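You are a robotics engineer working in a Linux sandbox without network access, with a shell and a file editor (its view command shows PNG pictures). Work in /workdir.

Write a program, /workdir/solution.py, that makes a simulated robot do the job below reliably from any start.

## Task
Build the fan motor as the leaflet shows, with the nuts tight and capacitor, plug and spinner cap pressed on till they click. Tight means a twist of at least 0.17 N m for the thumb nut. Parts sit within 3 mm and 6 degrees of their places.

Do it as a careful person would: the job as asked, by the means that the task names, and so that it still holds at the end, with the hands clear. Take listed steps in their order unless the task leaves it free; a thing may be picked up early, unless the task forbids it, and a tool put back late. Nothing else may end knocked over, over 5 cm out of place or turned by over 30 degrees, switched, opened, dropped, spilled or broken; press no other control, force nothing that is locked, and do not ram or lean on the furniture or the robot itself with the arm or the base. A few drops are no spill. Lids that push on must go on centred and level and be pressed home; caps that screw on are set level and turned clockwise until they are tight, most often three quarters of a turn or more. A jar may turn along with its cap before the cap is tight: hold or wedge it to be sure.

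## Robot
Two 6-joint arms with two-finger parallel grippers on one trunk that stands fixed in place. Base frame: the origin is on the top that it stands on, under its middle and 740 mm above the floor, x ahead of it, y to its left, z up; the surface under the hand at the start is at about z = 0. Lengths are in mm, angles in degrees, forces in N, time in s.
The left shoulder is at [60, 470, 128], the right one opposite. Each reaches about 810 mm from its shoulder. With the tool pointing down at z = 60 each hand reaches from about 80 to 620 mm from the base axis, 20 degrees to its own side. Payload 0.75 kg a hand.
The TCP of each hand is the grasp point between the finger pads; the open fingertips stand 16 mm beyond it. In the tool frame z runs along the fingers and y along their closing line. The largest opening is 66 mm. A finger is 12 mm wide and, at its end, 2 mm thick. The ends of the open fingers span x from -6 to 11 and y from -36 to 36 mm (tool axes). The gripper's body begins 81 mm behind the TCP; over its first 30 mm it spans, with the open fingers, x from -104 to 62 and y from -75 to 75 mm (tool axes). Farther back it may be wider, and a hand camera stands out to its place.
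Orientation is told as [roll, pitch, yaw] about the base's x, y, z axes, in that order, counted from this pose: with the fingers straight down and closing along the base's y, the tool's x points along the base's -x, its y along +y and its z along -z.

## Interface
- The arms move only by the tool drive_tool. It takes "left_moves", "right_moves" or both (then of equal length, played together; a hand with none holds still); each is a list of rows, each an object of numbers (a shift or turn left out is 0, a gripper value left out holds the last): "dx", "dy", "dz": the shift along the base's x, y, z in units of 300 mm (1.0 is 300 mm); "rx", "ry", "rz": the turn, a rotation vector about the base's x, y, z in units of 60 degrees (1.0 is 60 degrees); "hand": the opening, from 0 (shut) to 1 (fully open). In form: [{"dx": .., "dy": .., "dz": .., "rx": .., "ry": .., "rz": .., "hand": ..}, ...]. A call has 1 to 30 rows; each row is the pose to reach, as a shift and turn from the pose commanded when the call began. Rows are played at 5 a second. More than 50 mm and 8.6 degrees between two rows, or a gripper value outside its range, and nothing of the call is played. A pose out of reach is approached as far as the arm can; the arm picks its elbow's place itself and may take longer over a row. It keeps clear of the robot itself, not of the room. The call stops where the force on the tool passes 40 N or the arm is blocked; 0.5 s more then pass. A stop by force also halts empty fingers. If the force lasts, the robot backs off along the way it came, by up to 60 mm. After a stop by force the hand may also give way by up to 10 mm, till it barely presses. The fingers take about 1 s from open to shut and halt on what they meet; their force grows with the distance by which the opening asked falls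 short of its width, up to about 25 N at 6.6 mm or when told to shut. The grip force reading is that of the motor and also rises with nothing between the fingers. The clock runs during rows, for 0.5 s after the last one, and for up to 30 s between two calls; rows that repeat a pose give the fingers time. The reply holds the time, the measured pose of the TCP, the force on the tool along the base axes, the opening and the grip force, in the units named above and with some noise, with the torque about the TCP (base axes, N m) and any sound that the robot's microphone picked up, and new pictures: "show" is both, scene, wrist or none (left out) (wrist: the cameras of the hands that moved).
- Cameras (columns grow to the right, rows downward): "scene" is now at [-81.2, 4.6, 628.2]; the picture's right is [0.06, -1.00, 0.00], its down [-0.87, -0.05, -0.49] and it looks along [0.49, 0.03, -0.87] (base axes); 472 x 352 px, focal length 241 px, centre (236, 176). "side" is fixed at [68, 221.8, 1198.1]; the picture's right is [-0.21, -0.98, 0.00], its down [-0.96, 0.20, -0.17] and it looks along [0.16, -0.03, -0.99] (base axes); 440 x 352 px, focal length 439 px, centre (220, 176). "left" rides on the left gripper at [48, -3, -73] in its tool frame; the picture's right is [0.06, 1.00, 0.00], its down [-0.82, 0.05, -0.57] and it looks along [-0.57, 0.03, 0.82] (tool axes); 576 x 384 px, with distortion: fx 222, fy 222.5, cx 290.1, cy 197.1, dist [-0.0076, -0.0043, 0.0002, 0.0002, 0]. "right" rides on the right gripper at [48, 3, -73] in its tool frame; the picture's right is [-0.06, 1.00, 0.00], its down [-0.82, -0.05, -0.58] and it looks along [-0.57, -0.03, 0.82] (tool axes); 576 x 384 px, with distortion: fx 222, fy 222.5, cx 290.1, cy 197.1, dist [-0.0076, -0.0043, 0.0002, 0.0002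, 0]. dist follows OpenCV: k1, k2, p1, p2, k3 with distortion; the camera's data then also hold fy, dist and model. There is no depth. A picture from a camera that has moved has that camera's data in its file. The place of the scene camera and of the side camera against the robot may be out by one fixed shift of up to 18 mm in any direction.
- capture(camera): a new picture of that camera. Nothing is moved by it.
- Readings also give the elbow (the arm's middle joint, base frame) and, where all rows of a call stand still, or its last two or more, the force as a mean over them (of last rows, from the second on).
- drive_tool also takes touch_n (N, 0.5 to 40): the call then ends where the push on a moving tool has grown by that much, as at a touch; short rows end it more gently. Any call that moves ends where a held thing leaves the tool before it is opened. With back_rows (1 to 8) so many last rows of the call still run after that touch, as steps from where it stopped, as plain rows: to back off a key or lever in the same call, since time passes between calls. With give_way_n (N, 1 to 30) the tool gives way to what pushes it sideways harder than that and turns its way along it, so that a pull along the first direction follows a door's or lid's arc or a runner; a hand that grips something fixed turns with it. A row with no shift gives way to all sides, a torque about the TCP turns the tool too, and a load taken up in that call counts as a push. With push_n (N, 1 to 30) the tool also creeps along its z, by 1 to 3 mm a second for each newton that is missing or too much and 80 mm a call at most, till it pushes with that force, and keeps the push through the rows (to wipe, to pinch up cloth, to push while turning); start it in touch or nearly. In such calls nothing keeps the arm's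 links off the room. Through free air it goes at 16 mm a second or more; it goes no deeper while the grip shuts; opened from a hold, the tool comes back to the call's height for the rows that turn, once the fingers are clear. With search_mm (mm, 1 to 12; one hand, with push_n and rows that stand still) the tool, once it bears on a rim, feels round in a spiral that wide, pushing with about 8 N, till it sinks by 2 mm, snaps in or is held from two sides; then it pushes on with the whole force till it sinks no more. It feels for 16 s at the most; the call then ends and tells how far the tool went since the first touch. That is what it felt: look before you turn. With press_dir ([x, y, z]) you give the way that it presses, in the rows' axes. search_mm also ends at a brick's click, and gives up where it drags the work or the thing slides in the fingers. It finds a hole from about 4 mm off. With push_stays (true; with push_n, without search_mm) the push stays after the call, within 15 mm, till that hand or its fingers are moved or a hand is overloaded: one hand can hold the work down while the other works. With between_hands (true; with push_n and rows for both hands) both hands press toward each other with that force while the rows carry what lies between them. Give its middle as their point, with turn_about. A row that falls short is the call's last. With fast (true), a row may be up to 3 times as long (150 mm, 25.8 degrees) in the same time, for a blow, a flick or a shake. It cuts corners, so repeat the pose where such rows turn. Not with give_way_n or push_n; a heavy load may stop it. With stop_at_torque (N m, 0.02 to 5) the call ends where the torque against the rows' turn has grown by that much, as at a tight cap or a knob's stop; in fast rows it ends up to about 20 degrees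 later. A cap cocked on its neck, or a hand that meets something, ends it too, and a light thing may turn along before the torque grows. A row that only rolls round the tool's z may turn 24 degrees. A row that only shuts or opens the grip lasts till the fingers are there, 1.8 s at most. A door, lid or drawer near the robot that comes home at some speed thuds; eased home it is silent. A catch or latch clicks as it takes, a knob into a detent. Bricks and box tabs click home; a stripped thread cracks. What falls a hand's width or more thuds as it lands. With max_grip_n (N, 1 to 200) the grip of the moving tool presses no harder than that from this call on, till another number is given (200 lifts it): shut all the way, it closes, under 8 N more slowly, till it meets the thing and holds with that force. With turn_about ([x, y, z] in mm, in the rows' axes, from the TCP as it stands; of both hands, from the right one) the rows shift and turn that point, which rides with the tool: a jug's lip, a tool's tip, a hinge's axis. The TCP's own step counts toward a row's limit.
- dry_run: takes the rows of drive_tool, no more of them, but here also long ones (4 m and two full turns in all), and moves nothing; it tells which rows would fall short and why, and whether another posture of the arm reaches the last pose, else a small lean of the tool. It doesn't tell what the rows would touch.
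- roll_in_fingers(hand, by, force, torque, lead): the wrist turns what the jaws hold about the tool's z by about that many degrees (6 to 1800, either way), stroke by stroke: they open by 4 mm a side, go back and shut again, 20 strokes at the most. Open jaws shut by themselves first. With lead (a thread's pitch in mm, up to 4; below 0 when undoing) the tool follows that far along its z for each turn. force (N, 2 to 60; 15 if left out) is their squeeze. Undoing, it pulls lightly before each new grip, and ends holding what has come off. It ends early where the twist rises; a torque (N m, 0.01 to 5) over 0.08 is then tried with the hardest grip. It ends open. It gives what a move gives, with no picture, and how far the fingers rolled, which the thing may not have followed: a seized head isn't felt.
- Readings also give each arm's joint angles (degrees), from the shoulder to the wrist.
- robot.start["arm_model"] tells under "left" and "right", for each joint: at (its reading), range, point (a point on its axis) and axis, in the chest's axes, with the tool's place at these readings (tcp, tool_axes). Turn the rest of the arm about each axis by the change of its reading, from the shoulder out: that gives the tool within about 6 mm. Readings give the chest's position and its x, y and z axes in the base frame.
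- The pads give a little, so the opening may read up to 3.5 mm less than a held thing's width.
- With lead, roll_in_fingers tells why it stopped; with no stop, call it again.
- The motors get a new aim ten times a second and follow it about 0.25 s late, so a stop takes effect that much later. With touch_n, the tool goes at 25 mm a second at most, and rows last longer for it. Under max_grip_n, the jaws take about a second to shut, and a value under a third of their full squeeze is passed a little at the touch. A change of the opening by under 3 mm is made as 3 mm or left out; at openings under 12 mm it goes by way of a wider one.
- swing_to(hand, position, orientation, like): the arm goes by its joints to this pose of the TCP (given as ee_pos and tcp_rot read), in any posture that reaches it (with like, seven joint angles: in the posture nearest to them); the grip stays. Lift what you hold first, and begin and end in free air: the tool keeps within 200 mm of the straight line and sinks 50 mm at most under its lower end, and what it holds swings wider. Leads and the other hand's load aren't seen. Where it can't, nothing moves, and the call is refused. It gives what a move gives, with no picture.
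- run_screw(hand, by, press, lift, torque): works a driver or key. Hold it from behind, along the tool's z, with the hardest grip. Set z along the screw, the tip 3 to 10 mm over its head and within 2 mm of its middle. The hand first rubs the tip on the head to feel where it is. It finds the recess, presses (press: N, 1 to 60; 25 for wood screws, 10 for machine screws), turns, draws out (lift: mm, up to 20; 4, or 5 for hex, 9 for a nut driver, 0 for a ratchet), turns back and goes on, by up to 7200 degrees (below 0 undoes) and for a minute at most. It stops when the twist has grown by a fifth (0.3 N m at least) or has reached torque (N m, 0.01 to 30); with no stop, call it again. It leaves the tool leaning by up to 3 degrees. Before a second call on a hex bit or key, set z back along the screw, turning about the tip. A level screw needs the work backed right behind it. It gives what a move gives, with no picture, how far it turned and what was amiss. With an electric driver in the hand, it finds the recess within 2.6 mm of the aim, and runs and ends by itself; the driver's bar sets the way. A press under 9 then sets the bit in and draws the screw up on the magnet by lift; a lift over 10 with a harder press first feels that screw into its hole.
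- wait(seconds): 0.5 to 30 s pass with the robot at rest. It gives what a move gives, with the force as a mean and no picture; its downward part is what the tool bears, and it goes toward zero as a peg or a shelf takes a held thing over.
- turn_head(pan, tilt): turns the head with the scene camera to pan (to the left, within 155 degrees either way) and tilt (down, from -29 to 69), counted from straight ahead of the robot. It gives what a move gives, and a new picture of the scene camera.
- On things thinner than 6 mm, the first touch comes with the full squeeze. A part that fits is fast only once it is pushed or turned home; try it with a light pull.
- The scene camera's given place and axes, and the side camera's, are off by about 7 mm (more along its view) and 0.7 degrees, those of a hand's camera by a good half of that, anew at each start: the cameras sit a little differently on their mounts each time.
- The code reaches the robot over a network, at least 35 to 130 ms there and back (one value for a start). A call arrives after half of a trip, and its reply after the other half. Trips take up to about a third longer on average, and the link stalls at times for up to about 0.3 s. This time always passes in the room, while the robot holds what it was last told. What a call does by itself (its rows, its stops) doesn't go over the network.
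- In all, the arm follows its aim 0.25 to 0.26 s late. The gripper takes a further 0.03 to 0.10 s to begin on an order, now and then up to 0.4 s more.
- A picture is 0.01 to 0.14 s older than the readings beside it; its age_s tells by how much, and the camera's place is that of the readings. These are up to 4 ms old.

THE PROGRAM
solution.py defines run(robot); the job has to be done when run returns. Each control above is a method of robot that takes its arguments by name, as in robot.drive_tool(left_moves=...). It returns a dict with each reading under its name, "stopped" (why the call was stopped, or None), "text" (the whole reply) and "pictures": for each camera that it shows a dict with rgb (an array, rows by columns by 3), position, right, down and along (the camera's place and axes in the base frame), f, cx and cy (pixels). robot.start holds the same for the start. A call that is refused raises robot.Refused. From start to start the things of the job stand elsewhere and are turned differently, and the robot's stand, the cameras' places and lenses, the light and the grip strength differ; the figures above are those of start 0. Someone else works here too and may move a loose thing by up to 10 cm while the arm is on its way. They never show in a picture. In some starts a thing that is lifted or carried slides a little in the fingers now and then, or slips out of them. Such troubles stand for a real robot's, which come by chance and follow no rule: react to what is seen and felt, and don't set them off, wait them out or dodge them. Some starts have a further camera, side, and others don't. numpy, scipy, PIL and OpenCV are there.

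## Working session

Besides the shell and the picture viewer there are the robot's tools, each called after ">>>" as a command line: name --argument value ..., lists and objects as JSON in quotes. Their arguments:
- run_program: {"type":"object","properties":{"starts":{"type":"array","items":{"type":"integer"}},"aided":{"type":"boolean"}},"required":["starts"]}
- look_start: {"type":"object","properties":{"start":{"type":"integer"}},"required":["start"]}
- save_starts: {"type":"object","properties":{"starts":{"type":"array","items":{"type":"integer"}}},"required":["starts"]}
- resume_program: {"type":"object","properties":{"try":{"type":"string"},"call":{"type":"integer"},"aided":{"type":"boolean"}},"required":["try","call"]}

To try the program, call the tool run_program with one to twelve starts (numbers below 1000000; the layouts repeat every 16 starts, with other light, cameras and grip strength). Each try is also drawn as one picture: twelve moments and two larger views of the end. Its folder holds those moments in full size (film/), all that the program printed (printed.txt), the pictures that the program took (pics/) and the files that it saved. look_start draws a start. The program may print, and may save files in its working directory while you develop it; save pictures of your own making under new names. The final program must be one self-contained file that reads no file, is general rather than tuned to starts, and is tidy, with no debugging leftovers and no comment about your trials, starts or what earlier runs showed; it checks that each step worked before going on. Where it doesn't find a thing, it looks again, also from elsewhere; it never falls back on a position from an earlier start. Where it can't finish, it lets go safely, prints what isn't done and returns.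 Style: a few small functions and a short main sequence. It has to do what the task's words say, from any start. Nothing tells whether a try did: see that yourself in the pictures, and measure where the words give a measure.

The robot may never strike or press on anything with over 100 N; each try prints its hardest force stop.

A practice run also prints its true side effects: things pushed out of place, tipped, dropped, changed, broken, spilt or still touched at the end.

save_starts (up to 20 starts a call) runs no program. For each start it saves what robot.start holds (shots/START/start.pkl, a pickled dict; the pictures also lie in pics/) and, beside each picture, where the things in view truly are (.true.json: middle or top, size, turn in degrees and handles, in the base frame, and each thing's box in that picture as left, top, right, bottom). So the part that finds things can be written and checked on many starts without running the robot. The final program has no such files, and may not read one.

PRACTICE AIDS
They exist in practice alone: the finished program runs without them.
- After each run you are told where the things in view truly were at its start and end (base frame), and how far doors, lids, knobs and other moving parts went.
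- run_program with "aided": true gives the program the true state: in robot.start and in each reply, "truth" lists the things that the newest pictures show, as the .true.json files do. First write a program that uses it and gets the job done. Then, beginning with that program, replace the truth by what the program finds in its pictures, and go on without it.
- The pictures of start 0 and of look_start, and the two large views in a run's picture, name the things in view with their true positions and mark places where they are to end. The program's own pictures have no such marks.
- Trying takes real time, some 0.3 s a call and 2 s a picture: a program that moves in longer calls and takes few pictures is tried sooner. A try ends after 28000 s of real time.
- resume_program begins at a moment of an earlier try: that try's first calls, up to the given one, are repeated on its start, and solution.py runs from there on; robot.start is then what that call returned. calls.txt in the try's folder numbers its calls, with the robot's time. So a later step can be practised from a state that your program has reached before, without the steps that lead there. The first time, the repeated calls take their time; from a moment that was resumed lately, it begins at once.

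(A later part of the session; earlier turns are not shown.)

```bash
cd /workdir; ls -la . src tools exp runs; wc -l src/* tools/* exp/*
```

```text
.:
total 60
drwxr-xr-x 10 agent agent  4096 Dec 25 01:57 .
drwxr-xr-x 22 root  root   4096 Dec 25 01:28 ..
drwxr-xr-x  2 agent agent  4096 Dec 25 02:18 exp
drwxr-xr-x  2 agent agent  4096 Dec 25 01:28 pics
drwxr-xr-x 20 agent agent  4096 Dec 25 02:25 runs
drwxr-xr-x 17 agent agent  4096 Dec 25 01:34 shots
-rw-r--r--  1 agent agent 10555 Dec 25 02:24 solution.py
drwxr-xr-x  2 agent agent  4096 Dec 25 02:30 src
drwxr-xr-x  3 agent agent  4096 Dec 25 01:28 start0
drwxr-xr-x  2 agent agent  4096 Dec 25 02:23 tools
drwxr-xr-x  2 agent agent  4096 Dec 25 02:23 view

exp:
total 36
drwxr-xr-x  2 agent agent 4096 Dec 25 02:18 .
drwxr-xr-x 10 agent agent 4096 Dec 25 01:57 ..
-rw-r--r--  1 agent agent  586 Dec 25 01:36 e1.py
-rw-r--r--  1 agent agent 2570 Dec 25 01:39 e2.py
-rw-r--r--  1 agent agent 2174 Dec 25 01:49 e3.py
-rw-r--r--  1 agent agent 4179 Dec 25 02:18 e4.py
-rw-r--r--  1 agent agent 1392 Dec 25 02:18 e5.py
-rw-r--r--  1 agent agent 1576 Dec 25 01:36 lib0.py

runs:
total 80
drwxr-xr-x 20 agent agent 4096 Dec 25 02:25 .
drwxr-xr-x 10 agent agent 4096 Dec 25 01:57 ..
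drwxr-xr-x  4 agent agent 4096 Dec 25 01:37 002_start0
drwxr-xr-x  4 agent agent 4096 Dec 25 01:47 003_start0
drwxr-xr-x  4 agent agent 4096 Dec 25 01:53 004_start0
drwxr-xr-x  4 agent agent 4096 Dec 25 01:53 004_start1
drwxr-xr-x  4 agent agent 4096 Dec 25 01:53 004_start2
drwxr-xr-x  4 agent agent 4096 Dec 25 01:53 004_start4
drwxr-xr-x  4 agent agent 4096 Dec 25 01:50 004_start5
drwxr-xr-x  4 agent agent 4096 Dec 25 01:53 004_start6
drwxr-xr-x  4 agent agent 4096 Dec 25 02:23 005_start0
drwxr-xr-x  4 agent agent 4096 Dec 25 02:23 005_start1
drwxr-xr-x  4 agent agent 4096 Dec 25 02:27 006_start0
drwxr-xr-x  4 agent agent 4096 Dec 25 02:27 006_start1
drwxr-xr-x  4 agent agent 4096 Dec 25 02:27 006_start2
drwxr-xr-x  4 agent agent 4096 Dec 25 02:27 006_start4
drwxr-xr-x  4 agent agent 4096 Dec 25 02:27 006_start5
drwxr-xr-x  4 agent agent 4096 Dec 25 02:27 006_start6
drwxr-xr-x  4 agent agent 4096 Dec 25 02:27 006_start7
drwxr-xr-x  4 agent agent 4096 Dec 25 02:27 006_start8

src:
total 44
drwxr-xr-x  2 agent agent 4096 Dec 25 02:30 .
drwxr-xr-x 10 agent agent 4096 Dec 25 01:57 ..
-rw-r--r--  1 agent agent 1775 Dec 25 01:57 a_geom.py
-rw-r--r--  1 agent agent 7346 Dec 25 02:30 b_solid.py
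-rw-r--r--  1 agent agent 5157 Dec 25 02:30 c_models.py
-rw-r--r--  1 agent agent 6525 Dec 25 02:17 d_arm.py
-rw-r--r--  1 agent agent 6880 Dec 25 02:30 e_view.py

tools:
total 128
drwxr-xr-x  2 agent agent 4096 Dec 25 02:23 .
drwxr-xr-x 10 agent agent 4096 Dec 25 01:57 ..
-rw-r--r--  1 agent agent 1271 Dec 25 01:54 an1.py
-rw-r--r--  1 agent agent  833 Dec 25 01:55 an2.py
-rw-r--r--  1 agent agent 1391 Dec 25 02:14 an3.py
-rw-r--r--  1 agent agent 1414 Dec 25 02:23 an4.py
-rw-r--r--  1 agent agent 3385 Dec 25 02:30 dev.py
-rw-r--r--  1 agent agent  863 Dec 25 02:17 devlog.py
-rw-r--r--  1 agent agent  276 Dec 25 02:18 dry.py
-rw-r--r--  1 agent agent  480 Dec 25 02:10 f1.py
-rw-r--r--  1 agent agent 1099 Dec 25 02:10 f2.py
-rw-r--r--  1 agent agent 1534 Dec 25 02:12 f3.py
-rw-r--r--  1 agent agent 1359 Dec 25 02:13 f4.py
-rw-r--r--  1 agent agent 1779 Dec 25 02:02 f_arm.py
-rw-r--r--  1 agent agent 2164 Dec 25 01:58 f_base.py
-rw-r--r--  1 agent agent  485 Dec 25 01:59 f_base2.py
-rw-r--r--  1 agent agent 1351 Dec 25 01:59 f_base3.py
-rw-r--r--  1 agent agent  808 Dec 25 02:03 f_base4.py
-rw-r--r--  1 agent agent 2918 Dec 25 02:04 f_fing.py
-rw-r--r--  1 agent agent 1657 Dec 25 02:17 fake.py
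-rw-r--r--  1 agent agent 1339 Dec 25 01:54 kin.py
-rw-r--r--  1 agent agent  739 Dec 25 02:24 logs.py
-rw-r--r--  1 agent agent 2296 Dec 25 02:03 m_base.py
-rw-r--r--  1 agent agent 4193 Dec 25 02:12 m_parts.py
-rwxr-xr-x  1 agent agent  118 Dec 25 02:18 mk.sh
-rw-r--r--  1 agent agent 1255 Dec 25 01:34 mont.py
-rw-r--r--  1 agent agent  414 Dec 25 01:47 shots.py
-rw-r--r--  1 agent agent  347 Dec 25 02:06 show.py
-rw-r--r--  1 agent agent  338 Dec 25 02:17 t1.py
-rw-r--r--  1 agent agent 7203 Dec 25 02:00 vis0.py
   61 src/a_geom.py
  147 src/b_solid.py
  104 src/c_models.py
  120 src/d_arm.py
  121 src/e_view.py
   20 tools/an1.py
   13 tools/an2.py
   19 tools/an3.py
   20 tools/an4.py
   47 tools/dev.py
   19 tools/devlog.py
    2 tools/dry.py
    6 tools/f1.py
   17 tools/f2.py
   17 tools/f3.py
   16 tools/f4.py
   32 tools/f_arm.py
   26 tools/f_base.py
    9 tools/f_base2.py
   22 tools/f_base3.py
   12 tools/f_base4.py
   45 tools/f_fing.py
   29 tools/fake.py
   27 tools/kin.py
   15 tools/logs.py
   33 tools/m_base.py
   59 tools/m_parts.py
    3 tools/mk.sh
   22 tools/mont.py
   12 tools/shots.py
    7 tools/show.py
    6 tools/t1.py
  108 tools/vis0.py
   17 exp/e1.py
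   43 exp/e2.py
   43 exp/e3.py
   55 exp/e4.py
   15 exp/e5.py
   34 exp/lib0.py
 1423 total
```

```bash
cd /workdir; cat src/a_geom.py src/b_solid.py src/c_models.py
```

```text
"""Builds the fan motor of the leaflet.

Parts are found by fitting solid models to the pictures of the hand cameras. The motor's base, which is
fixed, is the reference that corrects what the arms read. Poses are 4 x 4 matrices, lengths in mm.
"""
import itertools

import cv2
import numpy as np
from scipy.spatial.transform import Rotation

# ---------------------------------------------------------------- poses

X, Y, Z = np.eye(3)


def turn(axis, degrees):
    """The pose that turns about an axis through the origin."""
    return pose(cv2.Rodrigues(np.radians(degrees) * np.asarray(axis, float))[0])


def shift(x=0.0, y=0.0, z=0.0):
    return pose(position=(x, y, z))


def pose(rotation=np.eye(3), position=(0, 0, 0)):
    result = np.eye(4)
    result[:3, :3], result[:3, 3] = rotation, position
    return result


def inverse(p):
    return pose(p[:3, :3].T, -p[:3, :3].T @ p[:3, 3])


def apply(p, points):
    return np.asarray(points) @ p[:3, :3].T + p[:3, 3]


def unit(v):
    return v / (np.linalg.norm(v, axis=-1, keepdims=True) + 1e-12)


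def nudged(p, step):
    """The pose shifted by step[:3] and turned about its own origin by step[3:] (radians), in the outer axes."""
    return pose(cv2.Rodrigues(np.array(step[3:], float))[0] @ p[:3, :3], p[:3, 3] + step[:3])


def difference(a, b):
    """The step that nudges pose b to pose a."""
    return np.r_[a[:3, 3] - b[:3, 3], Rotation.from_matrix(a[:3, :3] @ b[:3, :3].T).as_rotvec()]


def angle_between(a, b):
    return np.degrees(np.arccos(np.clip(unit(a) @ unit(b), -1, 1)))


def stiffness(mm, degrees):
    """The information matrix of a pose that is known to so many mm and degrees, per axis or for all."""
    return np.diag(np.r_[np.ones(3) * mm, np.radians(np.ones(3) * degrees)] ** -2.0)


# ---------------------------------------------------------------- solid models

# Lightness, redness and blueness against the table's colour (see View.colours), then how widely each varies.
COLOURS = {
    'table': (0.0, 0.0, 0.0, 0.45, 0.05, 0.06),
    'wood': (0.3, -0.02, 0.04, 0.3, 0.05, 0.06),
    'grey': (0.1, -0.17, 0.25, 0.4, 0.05, 0.07),
    'steel': (0.2, -0.1, 0.15, 0.5, 0.09, 0.14),
    'plate': (-0.3, -0.4, 0.55, 0.4, 0.1, 0.12),
    'white': (0.55, -0.17, 0.25, 0.3, 0.05, 0.07),
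    'black': (-0.8, -0.18, 0.3, 0.45, 0.06, 0.08),
    'iron': (-0.3, -0.1, 0.18, 0.45, 0.06, 0.08),
    'brass': (-0.15, 0.08, -0.65, 0.45, 0.08, 0.25),
    'yellow': (0.1, 0.02, -0.7, 0.45, 0.07, 0.22),
    'red': (-0.2, 0.7, 0.2, 0.4, 0.2, 0.1),
    'copper': (-0.3, 0.6, -0.25, 0.45, 0.2, 0.2),
    'blue': (0.1, -0.7, 0.55, 0.4, 0.17, 0.12),
}
PAINT = {name: number for number, name in enumerate(COLOURS)}


def loft(loops, paint):
    """A skin over closed loops of equal length (anticlockwise, from below outward and up), with a paint per band."""
    loops = np.array(loops, float)
    return [(loops, [paint] * (len(loops) - 1) if isinstance(paint, str) else paint)]


def ring(radius, z, n=24):
    a = 2 * np.pi * (np.arange(n) + 0.5) / n
    return np.c_[np.c_[np.cos(a), np.sin(a)] * radius / np.cos(np.pi / n), np.full(n, z)]


def lathe(profile, paint, n=24):
    return loft([ring(r, z, n) for r, z in profile], paint)


def tube(inner, outer, z0, z1, paint, n=24):
    return lathe([(inner, z0), (outer, z0), (outer, z1), (inner, z1)] + ([(inner, z0)] if inner else []), paint, n)


def wall(inner, outer, z0, z1, paint):
    """An upright wall between two outlines."""
    return loft([np.c_[o, np.full(len(o), z)] for o, z in
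                 ((inner, z0), (outer, z0), (outer, z1), (inner, z1), (inner, z0))], paint)


def prism(outline, z0, z1, paint):
    middle = np.tile(np.mean(outline, axis=0), (len(outline), 1))
    return wall(middle, outline, z0, z1, paint)


def rectangle(x0, x1, y0, y1):
    return np.array([(x0, y0), (x1, y0), (x1, y1), (x0, y1)], float)


def box(x0, x1, y0, y1, z0, z1, paint):
    return prism(rectangle(x0, x1, y0, y1), z0, z1, paint)


def placed(skins, *poses):
    return [(apply(p, loops), paints) for p in poses for loops, paints in skins]


def cast(points, triangles, camera):
    """For the ray from a camera to each point: the point's distance over that of the first triangle met (0 if
    there is none), and which triangle that is."""
    ratio, which = np.zeros(len(points)), np.zeros(len(points), int)
    rays, corners = apply(inverse(camera), points), apply(inverse(camera), triangles)
    if not len(corners) or not len(points):
        return ratio, which
    spots, flat = rays[:, :2] / rays[:, 2:].clip(1), corners[..., :2] / corners[..., 2:].clip(1)
    low, high = flat.min(axis=1), flat.max(axis=1)
    a, b, c = corners.transpose(1, 0, 2)
    weights = np.stack([np.cross(b, c), np.cross(c, a), np.cross(a, b)])
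    weights /= np.sum(weights[0] * a, axis=1)[:, None]
    count = int(np.sqrt(len(points) / 70)) + 1
    for column in np.array_split(np.argsort(spots[:, 0]), count):
        for tile in np.array_split(column[np.argsort(spots[column, 1])], count):
            near = np.flatnonzero(np.all((high >= spots[tile].min(axis=0)) & (low <= spots[tile].max(axis=0)), axis=1))
            if len(near):
                share = weights[:, near] @ rays[tile].T
                met = share.sum(axis=0) * (share.min(axis=0) > -1e-6)
                ratio[tile], which[tile] = met.max(axis=0), near[met.argmax(axis=0)]
    return ratio, which


def hidden(points, triangles, camera):
    return (cast(points, triangles, camera)[0] - 1) * np.linalg.norm(points - camera[:3, 3], axis=1) > 0.6


class Solid:
    """The painted triangles of a thing, and points along its edges, about so many mm apart."""

    def __init__(self, skins, spacing=1.5):
        triangles, edges, paints = [], [], []
        for loops, names in skins:
            a, d = loops[:-1], loops[1:]
            b, c = np.roll(a, -1, axis=1), np.roll(d, -1, axis=1)
            paint = np.repeat([[PAINT[name]] for name in names], loops.shape[1], axis=1)
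            triangles += [np.stack(t, axis=2).reshape(-1, 3, 3) for t in ((a, b, c), (a, c, d))]
            paints += [paint.ravel()] * 2
            face = np.dstack([unit(np.cross(c - a, d - b)), paint])
            edges.append(np.dstack([d, a, face, np.roll(face, 1, axis=1)]).reshape(-1, 14))
            first = 0 if np.allclose(loops[0], loops[-1]) else 1
            edges.append(np.dstack([a, b, face, np.roll(face, 1, axis=0)])[first:].reshape(-1, 14))
        triangles = np.concatenate(triangles)
        areas = np.cross(triangles[:, 1] - triangles[:, 0], triangles[:, 2] - triangles[:, 0]) / 2
        real = np.linalg.norm(areas, axis=1) > 1e-3
        self.triangles, self.areas, self.paints = triangles[real], areas[real], np.concatenate(paints)[real]
        self.corners = np.unique(self.triangles.reshape(-1, 3).round(3), axis=0)
        self.middle = (self.corners.min(axis=0) + self.corners.max(axis=0)) / 2
        self.radius = np.linalg.norm(self.corners - self.middle, axis=1).max()
        self.sample_edges(np.concatenate(edges), spacing)

    def sample_edges(self, edges, spacing):
        """Each edge is given as its two ends, then the normal and paint of the face to its left and to its right."""
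        length = np.linalg.norm(edges[:, 3:6] - edges[:, :3], axis=1)
        bend = np.sum(edges[:, 6:9] * edges[:, 10:13], axis=1)
        repainted = edges[:, 9] != edges[:, 13]
        faced = np.minimum(np.abs(edges[:, 6:9]).sum(1), np.abs(edges[:, 10:13]).sum(1)) > 0.5
        counts = np.rint(length / spacing).clip(1).astype(int) * ((length > 0.2) & faced & ((bend < 0.9995) | repainted))
        which = np.repeat(np.arange(len(edges)), counts)
        along = np.concatenate([(np.arange(n) + 0.5) / n for n in counts if n])[:, None]
        edges = edges[which]
        self.points = edges[:, :3] * (1 - along) + edges[:, 3:6] * along
        self.tangents = (edges[:, 3:6] - edges[:, :3]) / counts[which, None]
        self.sides = np.stack([edges[:, 6:9], edges[:, 10:13]], axis=1)
        self.side_paints = edges[:, [9, 13]].astype(int)
        self.sharp = ((bend < 0.8) | repainted)[which]

    def front(self, at, eye):
        """Which triangles face the eye when the solid lies at this pose."""
        return np.sum(self.areas * (apply(inverse(at), eye) - self.triangles[:, 0]), axis=1) > 1e-3

    def facing(self, at, eye):
        return apply(at, self.triangles[self.front(at, eye)])

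    def outline(self, at, camera, others=()):
        """The edge points that make lines in a camera's picture, and the paints to their left and right (-1 for
        whatever lies behind). Others are pairs of solid and pose that may hide it."""
        eye = camera[:3, 3]
        front = np.einsum('nij,nj->ni', self.sides, apply(inverse(at), eye) - self.points) > 0
        index = np.flatnonzero((front[:, 0] != front[:, 1]) | (self.sharp & front[:, 0]))
        cover = np.concatenate([solid.facing(where, eye) for solid, where in [(self, at), *others]])
        index = index[~hidden(apply(at, self.points[index]), cover, camera)]
        return index, np.where(front, self.side_paints, -1)[index]


# ---------------------------------------------------------------- the things, upright and with their foot at the origin

QUARTERS = [turn(Z, angle) for angle in (0, 90, 180, 270)]
STUD = 41.72


def polygon(apothem, sides, count, phase=0.0):
    """A regular polygon as so many points, evenly spread in angle."""
    a = 2 * np.pi * np.arange(count) / count
    off_middle = (a - np.radians(phase) + np.pi / sides) % (2 * np.pi / sides) - np.pi / sides
    return np.c_[np.cos(a), np.sin(a)] * (apothem / np.cos(off_middle))[:, None]


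def frame(x, y, rim, z0, z1, paint):
    """A rectangular wall around a hollow of these half widths."""
    return wall(rectangle(-x, x, -y, y), rectangle(-x - rim, x + rim, -y - rim, y + rim), z0, z1, paint)


def base_model():
    outer, inner = polygon(50.9, 12, 48, 15), polygon(39.9, 8, 48)
    loops = ((0 * outer, 17.6), (outer, 17.6), (outer, 40.1), (inner, 40.1), (inner, 24.1), (0 * inner, 24.1))
    stud = tube(0, 8.5, 10, 40.3, 'grey', 16) + tube(0, 2.9, 40.3, 108, 'steel', 12)
    bolt = prism(polygon(4.2, 6, 6, 30), 10, 13, 'steel')
    return (box(-75, 75, -80, 80, 0, 10, 'plate') + loft([np.c_[o, np.full(48, z)] for o, z in loops], 'grey')
            + tube(16, 18, 24.1, 26.1, 'grey') + placed(placed(stud, shift(STUD, STUD)), *QUARTERS)
            + placed(frame(12.3, 6.3, 2.8, 24.1, 33.1, 'white'), shift(y=85)) + box(-18, 18, 50, 98, 19, 24.1, 'grey')
            + placed(frame(19.5, 8.6, 2.1, 24.1, 32.6, 'black'), shift(y=-85)) + box(-21.8, 21.8, -98, -50, 19, 24.1, 'grey')
            + placed(bolt, *[shift(x, y) for x in (-66.2, 66.2) for y in (-71.1, 71.1)]))


def yoke_model():
    eighth = [(47, 0), (47, 7.4), (40, 4.4), (40, 10.5), (40, 16.57), (36.1, 20.47), (32.19, 24.38)]
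    quarter = np.array(eighth + [(28.28, 28.28)] + [(y, x) for x, y in eighth[:0:-1]])
    inner = np.concatenate([quarter @ q[:2, :2].T for q in QUARTERS])
    lug = placed(tube(3.35, 8.2, 0, 26, 'iron', 20), shift(STUD, STUD))
    return wall(inner, polygon(52, 1000, len(inner)), 0, 26, 'iron') + placed(lug, *QUARTERS)


def pole_model(paint):
    """The dovetail points along x."""
    a = np.radians(np.linspace(-33.6, 33.6, 7))
    back, middle, face = (np.c_[np.cos(a) * r - 32.6, np.sin(a) * r] for r in (25.3, 23.65, 22))
    return (box(-6.3, -5.1, -13.8, 13.8, 0, 49.4, paint) + box(5.1, 6.3, -13.8, 13.8, 0, 49.4, paint)
            + box(-6.3, 6.3, -13.8, 13.8, 49.4, 51, paint) + box(-5.1, 5.1, -12.6, 12.6, 2, 47.5, 'copper')
            + prism(np.array([(6.3, -4), (13.6, -6.6), (13.6, 6.6), (6.3, 4)]), 12, 38, 'iron')
            + wall(np.r_[middle, middle[::-1]], np.r_[back, face[::-1]], 12, 38, 'iron'))


def rotor_model():
    profile = [(0, 0), (4.9, 0), (4.9, 13.7), (21, 13.7), (21, 16), (21, 42.5), (21, 45.3), (4.9, 45.3), (4.9, 92.6),
               (4, 92.6), (4, 142), (0, 142)]
    return lathe(profile, ['steel'] * 4 + ['iron'] + ['steel'] * 6)


def bearing_model():
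    profile = [(5.1, 0), (8.1, 0), (12.55, 0), (15, 0), (15, 9), (12.55, 9), (8.1, 9), (5.5, 9), (5.1, 0)]
    return lathe(profile, ['steel', 'black', 'steel', 'steel'] * 2, 32)


def shield_model():
    hub = lathe([(7.8, 30.9), (15.4, 30.9), (15.4, 22.3), (19.9, 22.3), (19.9, 39), (7.8, 39), (7.8, 30.9)], 'grey', 32)
    arm = box(19.4, 51.7, -4.7, 4.7, 25.6, 30.7, 'grey') + placed(tube(3.35, 7.8, 0, 31.1, 'grey', 20), shift(59))
    return hub + tube(47.9, 52.2, 25.3, 30.6, 'grey', 48) + placed(placed(arm, turn(Z, 45)), *QUARTERS)


def nut_model():
    return lathe([(3.2, 0), (6, 0), (6, 4.5), (11.5, 4.5), (11.5, 14.6), (3.2, 14.6), (3.2, 0)], 'brass')


def plug_model():
    wire = [apply(shift(7.4 * np.cos(a), 0, 28 + 6.9 * np.sin(a)) @ turn(Y, -np.degrees(a)) @ turn(X, 90), ring(1, 0, 8))
            for a in np.linspace(0, np.pi, 7)]
    return box(-12, 12, -5.8, 5.8, 0, 28, 'white') + loft(wire, 'blue')


def capacitor_model():
    label = box(-15.5, 15.5, 7.8, 7.9, 20.5, 26.5, 'steel')
    return box(-19, 19, -7.8, 7.8, 0, 30, 'black') + placed(label, QUARTERS[0], QUARTERS[2])


def impeller_model():
    half = np.array([(18.7, 10.4, 8), (41.3, 30, 9), (65.5, 43, 9), (79.7, 39, 6.5), (97.3, 15.3, 2.3)])
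    edge = np.r_[half * [1, -1, -1], half[::-1]] + 13 * Z
    spine = edge * [0.99, 0, 0] + 13 * Z
    blade = loft([spine - Z, edge - Z, edge + Z, spine + Z], 'blue')
    return tube(4.1, 20.3, 0, 25.5, 'blue', 32) + placed(blade, *[turn(Z, a) for a in (0, 120, 240)])


def cap_model():
    return lathe([(0, 12), (4, 12), (4, 0), (13, 0), (13, 12), (11.7, 18), (6.2, 23), (0, 23)], 'white')


def finger_model():
    """The finger on the tool's +y side, with its tip's inner edge at y = 0."""
    sections = ((-62, -26, 31, 7, 27), (-55, -26, 31, 6.5, 27), (16, -1.8, 8.3, 0, 0.9))
    loops = [np.c_[rectangle(*section[1:]), np.full(4, section[0])] for section in sections]
    return loft([0 * loops[0] + loops[0].mean(axis=0), *loops, 0 * loops[-1] + loops[-1].mean(axis=0)], 'black')


def fingers(gap):
    finger = placed(finger_model(), shift(y=gap / 2))
    return Solid(finger + [(loops[:, ::-1] * [1, -1, 1], paints) for loops, paints in finger], 2)
```

```bash
cd /workdir; cat src/d_arm.py src/e_view.py
```

```text
# ---------------------------------------------------------------- arms

UPPER_ARM, FOREARM, WRIST_TO_TCP = np.array([59.55, 0, 300]), 300.0, 199.7
JOINT_RANGES = np.array([(-170, 170), (-100, 67), (16, 174), (-150, 150), (10, 123), (-172, 172)])
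PLAY = np.array([0.25, 0.95, 0.45, 0.25, 0.27, 0.25])
FINGERS_DOWN = pose(np.diag([-1.0, 1, -1]))


def read_pose(reply, side):
    angles = Rotation.from_euler('xyz', reply[side + '_tcp_rot'], degrees=True)
    return pose(angles.as_matrix(), reply[side + '_ee_pos']) @ FINGERS_DOWN


def camera_pose(picture):
    u, _, v = np.linalg.svd(np.transpose([picture['right'], picture['down'], picture['along']]))
    return pose(u @ v, picture['position'])


class Arm:
    """One arm. Friction lets each joint trail its command by up to PLAY degrees, so the commands lead by as much."""

    def __init__(self, robot, side):
        self.robot, self.side, self.sign = robot, side, 1 if side == 'left' else -1
        self.shoulder = np.add(robot.start['arm_model'][side]['point'][1], robot.start['chest position']).round()
        self.offsets, self.slack = np.zeros(6), np.zeros(6)
        self.note(robot.start)
        self.mount = inverse(self.tool) @ camera_pose(robot.start['pictures'][side])

    def note(self, reply):
        self.reply = reply
        self.joints = self.solve(read_pose(reply, self.side))[0] + self.offsets
        self.gap = reply[self.side + '_finger_gap']
        self.force = np.array(reply.get(self.side + '_mean force', reply[self.side + '_ft_force']))

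    @property
    def tool(self):
        return self.chain(self.joints)[0]

    def chain(self, joints):
        """The tool's pose at these joint angles, and a point and a direction of each joint's axis."""
        axes = (-self.sign * Z, Y, Y, -self.sign * X, Y, -self.sign * X)
        links = (0 * X, UPPER_ARM, FOREARM * X, 0 * X, 0 * X, WRIST_TO_TCP * X)
        frame, points, directions = shift(*self.shoulder), [], []
        for angle, axis, link in zip(joints - np.array([0, 0, 90, 0, 0, 0]), axes, links):
            points.append(frame[:3, 3])
            directions.append(frame[:3, :3] @ axis)
            frame = frame @ turn(axis, angle) @ shift(*link)
        return frame @ turn(Y, 90), np.array(points), np.array(directions)

    def solve(self, tools):
        """The joint angles for one tool pose or a stack of them, and whether each is within reach."""
        x, y, z = np.moveaxis(tools[..., :3, 3] - WRIST_TO_TCP * tools[..., :3, 2] - self.shoulder, -1, 0)
        upper, kink = np.linalg.norm(UPPER_ARM), np.arctan2(UPPER_ARM[0], UPPER_ARM[2])
        bend = np.arccos(np.clip((x * x + y * y + z * z - upper ** 2 - FOREARM ** 2) / (2 * upper * FOREARM), -1, 1))
        lean = np.arctan2(np.hypot(x, y), z) - np.arctan2(FOREARM * np.sin(bend), upper + FOREARM * np.cos(bend))
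        heading = np.arctan2(y, x)
        forearm = Rotation.from_euler('yz', np.stack([lean + bend - np.pi / 2, heading], -1).reshape(-1, 2))
        m = np.swapaxes(forearm.as_matrix(), 1, 2).reshape(tools[..., :3, :3].shape) @ tools[..., :3, :3]
        joints = np.degrees(np.stack([
            -self.sign * heading, lean - kink, bend + kink, -self.sign * np.arctan2(m[..., 1, 2], -m[..., 2, 2]),
            np.arccos(m[..., 0, 2].clip(-1, 1)), -self.sign * np.arctan2(m[..., 0, 1], -m[..., 0, 0])], -1))
        return joints, np.all((joints > JOINT_RANGES[:, 0]) & (joints < JOINT_RANGES[:, 1]), axis=-1)

    def way(self, goal, start=None):
        """Joint angles along the straight line to a tool pose; the wrist rolls the way that its range allows."""
        start = self.joints if start is None else start
        end, origin = self.solve(goal)[0], self.chain(start)[0][:3, 3]
        count = int(max(np.linalg.norm(goal[:3, 3] - origin) / 30, np.abs(end - start).max() / 8)) + 1
        tools = np.array([pose(self.chain(start + (end - start) * s)[0][:3, :3], origin + (goal[:3, 3] - origin) * s)
                          for s in np.arange(1, count + 1) / count])
        joints = self.solve(tools)[0]
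        joints[:, 5] = np.unwrap(np.r_[start[5], joints[:, 5]], period=360)[1:]
        return list(joints)

    def commands(self, path):
        """The joint commands that take the joints along a path."""
        result, last, lead = [self.joints + self.slack], self.joints, np.zeros(6)
        for joints in path:
            moving = np.abs(joints - last) > 0.04
            turned = np.where(moving, np.sign(joints - last) * PLAY, lead)
            if np.any(np.abs(turned - lead) > PLAY / 2) and np.abs(joints - last).max() > 1:
                result.append(last + turned)
            last, lead = np.where(moving, joints, last), turned
            result.append(joints + lead)
        return result

    def drive(self, path, speed=230, hold=0, opening=None, pressing=False, **options):
        """Takes the joints along a path at so many mm a second; returns the reply of the last call."""
        commands = self.commands(path)
        steps = [commands[0]]
        for a, b in zip(commands, commands[1:]):
            gone = difference(self.chain(a)[0], self.chain(b)[0])
            count = int(max(np.linalg.norm(gone[:3]) / (speed / 5), np.degrees(np.linalg.norm(gone[3:])) / 8.3)) + 1
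            steps += [a + (b - a) * k / count for k in range(1, count + 1)]
        steps += steps[-1:] * hold
        show = options.pop('show', 'none')
        for first in range(0, len(steps) - 1, 20):
            poses = [self.chain(q - self.offsets)[0] for q in steps[first:first + 21]]
            rows = [dict(zip(('dx', 'dy', 'dz', 'rx', 'ry', 'rz'),
                             (difference(p, poses[0]) / np.repeat([300, np.pi / 3], 3)).tolist())) for p in poses[1:]]
            if opening is not None:
                rows = [dict(row, hand=min(opening / 66, 1)) for row in rows]
            reply = self.robot.drive_tool(**{self.side + '_moves': rows}, **options,
                                          show=show if first + 21 >= len(steps) else 'none')
            self.note(reply)
            if reply['stopped']:
                break
        self.slack = steps[-1] - self.joints
        if reply['stopped'] or not pressing:
            self.slack = self.slack.clip(-PLAY, PLAY)
        return reply

    def move(self, *goals, **options):
        """Straight lines through these tool poses."""
        path = []
        for goal in goals:
            path += self.way(goal, path[-1] if path else None)
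        return self.drive(path, **options)


# ---------------------------------------------------------------- pictures

PAINT_MEANS, PAINT_SPREADS = np.split(np.array(list(COLOURS.values()), np.float32), 2, axis=1)
TO_COLOUR = np.array([[1 / 3, 1, 0], [1 / 3, -1, -1], [1 / 3, 0, 1]], np.float32)


def likeness(colours, paints):
    """From 0 to 1, how well colours agree with paints."""
    off = (colours - PAINT_MEANS[paints]) / PAINT_SPREADS[paints]
    return (1 + np.sum(off * off, axis=-1) / 9) ** -4


class View:
    """A hand camera's picture, with the camera's pose and the part of the picture that the hand leaves free."""

    def __init__(self, picture, mount, tool, gap, white=None):
        self.image = cv2.GaussianBlur(np.ascontiguousarray(picture['rgb']), (0, 0), 0.6)
        self.focal = np.array([picture['f'], picture.get('fy', picture['f'])])
        self.centre, self.distortion = np.array([picture['cx'], picture['cy']]), picture.get('dist', np.zeros(5))
        self.gap = gap
        self.place(mount, tool)
        self.table = self.table_colour(white)

    def place(self, mount, tool):
        self.tool, self.at = tool, tool @ mount
        self.free = np.ones(self.image.shape[:2], np.uint8)
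        self.free[int(self.project(apply(tool, [-25, 0, -70]))[1]):] = 0
        corners = fingers(self.gap).corners
        for side in (1, -1):
            finger = self.project(apply(tool, corners[corners[:, 1] * side >= 0]))
            cv2.fillConvexPoly(self.free, cv2.convexHull(np.rint(finger).astype(np.int32)), 0)
        self.free = cv2.erode(self.free, np.ones((7, 7), np.uint8), borderValue=0)

    def table_colour(self, white):
        """The commonest colour is the table's; a hue known from this camera's other pictures narrows the choice."""
        colours = np.log(self.image[::4, ::4][self.free[::4, ::4] > 0] + np.float32(10)) @ TO_COLOUR
        if white is None:
            return np.median(colours, axis=0)
        near = np.linalg.norm(colours[:, 1:] - white[1:], axis=1) < 0.07
        return np.median(colours[near], axis=0) if near.mean() > 0.1 else white

    def colours(self, rgb):
        return np.log(rgb + np.float32(10)) @ TO_COLOUR - self.table

    def project(self, points):
        local = apply(inverse(self.at), points)
        x = local[..., :2] / np.maximum(local[..., 2:], 1)
        r = np.minimum(np.sum(x * x, axis=-1, keepdims=True), 4)
        k1, k2, p1, p2, k3 = self.distortion
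        x = x * (1 + r * (k1 + r * (k2 + r * k3))) + 2 * x[..., :1] * x[..., 1:] * [p1, p2] + (r + 2 * x * x) * [p2, p1]
        return x * self.focal + self.centre

    def sample(self, pixels, image=None):
        """The picture, or a map of the same size, at pixels given as rows by columns by 2."""
        return cv2.remap(self.image if image is None else image, pixels.astype(np.float32), None, cv2.INTER_LINEAR)

    def shows(self, points):
        return self.sample(self.project(points)[None], self.free)[0] > 0 if len(points) else np.zeros(0, bool)

    def outline(self, solid, at, others=(), masked=True):
        index, paints = solid.outline(at, self.at, others)
        seen = self.shows(apply(at, solid.points[index])) | (not masked)
        return index[seen], paints[seen]

    def lines(self, points, tangents):
        """Where pieces of edge lie in the picture, the direction to their left, and their length."""
        pixels = self.project(points)
        along = self.project(points + tangents) - pixels
        return pixels, unit(along)[:, ::-1] * [1, -1], np.linalg.norm(along, axis=1)

    def match(self, pixels, normals, paints, spread):
        """How far to its left each piece of edge is found in the picture, and from 0 to 1 how surely."""
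        taps = np.arange(-np.ceil(2.5 * spread) - 2, np.ceil(2.5 * spread) + 2.1, 0.5)
        across = pixels[:, None] + taps[:, None] * normals[:, None]
        beside = 0.8 * normals[:, None, ::-1] * [1, -1]
        profile = (self.sample(across + beside).astype(np.float32) + self.sample(across - beside)) / 2
        slope = np.linalg.norm(profile[:, 5:-1] - profile[:, 1:-5], axis=2) / 2 / np.sqrt(3)
        before, here, after = slope[:, :-2], slope[:, 1:-1], slope[:, 2:]
        offset = taps[4:-4] + 0.25 * (before - after) / np.minimum(before - 2 * here + after, -1e-6)
        peak = (here > before) & (here >= after)
        weight = peak * here ** 2 / (here ** 2 + 16) * np.exp(-0.5 * (offset * peak / spread) ** 2)
        colours = self.colours(profile)
        for paint, side in ((paints[:, :1], colours[:, 7:-1]), (paints[:, 1:], colours[:, 1:-7])):
            weight *= np.where(paint < 0, 1, 0.4 + 0.6 * np.sqrt(likeness(side, paint)))
        best = np.arange(len(pixels)), weight.argmax(axis=1)
        return (offset * peak)[best], weight[best]

    def equations(self, solid, at, outline, spread):
        """The normal equations for the step that nudges a solid onto its edges, and the length of edge that was
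        found and that was sought."""
        index, paints = outline
        if not len(index):
            return np.zeros((6, 6)), np.zeros(6), np.zeros(2)
        points = apply(at, solid.points[index])
        pixels, normals, length = self.lines(points, solid.tangents[index] @ at[:3, :3].T)
        offset, weight = self.match(pixels, normals, paints, spread)
        local = apply(inverse(self.at), points)
        pull = normals * self.focal / local[:, 2:]
        pull = np.c_[pull, -np.sum(pull * local[:, :2], axis=1) / local[:, 2]] @ self.at[:3, :3].T
        slopes = np.c_[pull, np.cross(points - at[:3, 3], pull)]
        weighted = slopes.T * weight * length.clip(0, 3) / (3 * spread ** 2)
        return weighted @ slopes, weighted @ offset, np.array([weight @ length, length.sum()])


def fit(solid, sights, prior, spreads=(2.5, 2, 1.5, 1.2, 1, 0.8, 0.8), masked=True):
    """Fits a solid to its edges. Each sight is a view, the solid's expected pose in it and what else may hide it;
    the poses move as one. Returns the first one, its information matrix and the share of edges found."""
    first = at = sights[0][1]
    links = [expected @ inverse(first) for _, expected, _ in sights]
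    for number, spread in enumerate(spreads):
        if number % 4 == 0:
            outlines = [view.outline(solid, link @ at, others, masked) for (view, _, others), link in zip(sights, links)]
        information, pull, found = prior.copy(), prior @ difference(first, at), np.full(2, 1e-9) * [0, 1]
        for (view, _, _), link, outline in zip(sights, links, outlines):
            matrix, vector, lengths = view.equations(solid, link @ at, outline, spread)
            axes = np.kron(np.eye(2), link[:3, :3])
            information, pull, found = information + axes.T @ matrix @ axes, pull + axes.T @ vector, found + lengths
        at = nudged(at, np.linalg.solve(information, pull))
    return at, information, found[0] / found[1]
```

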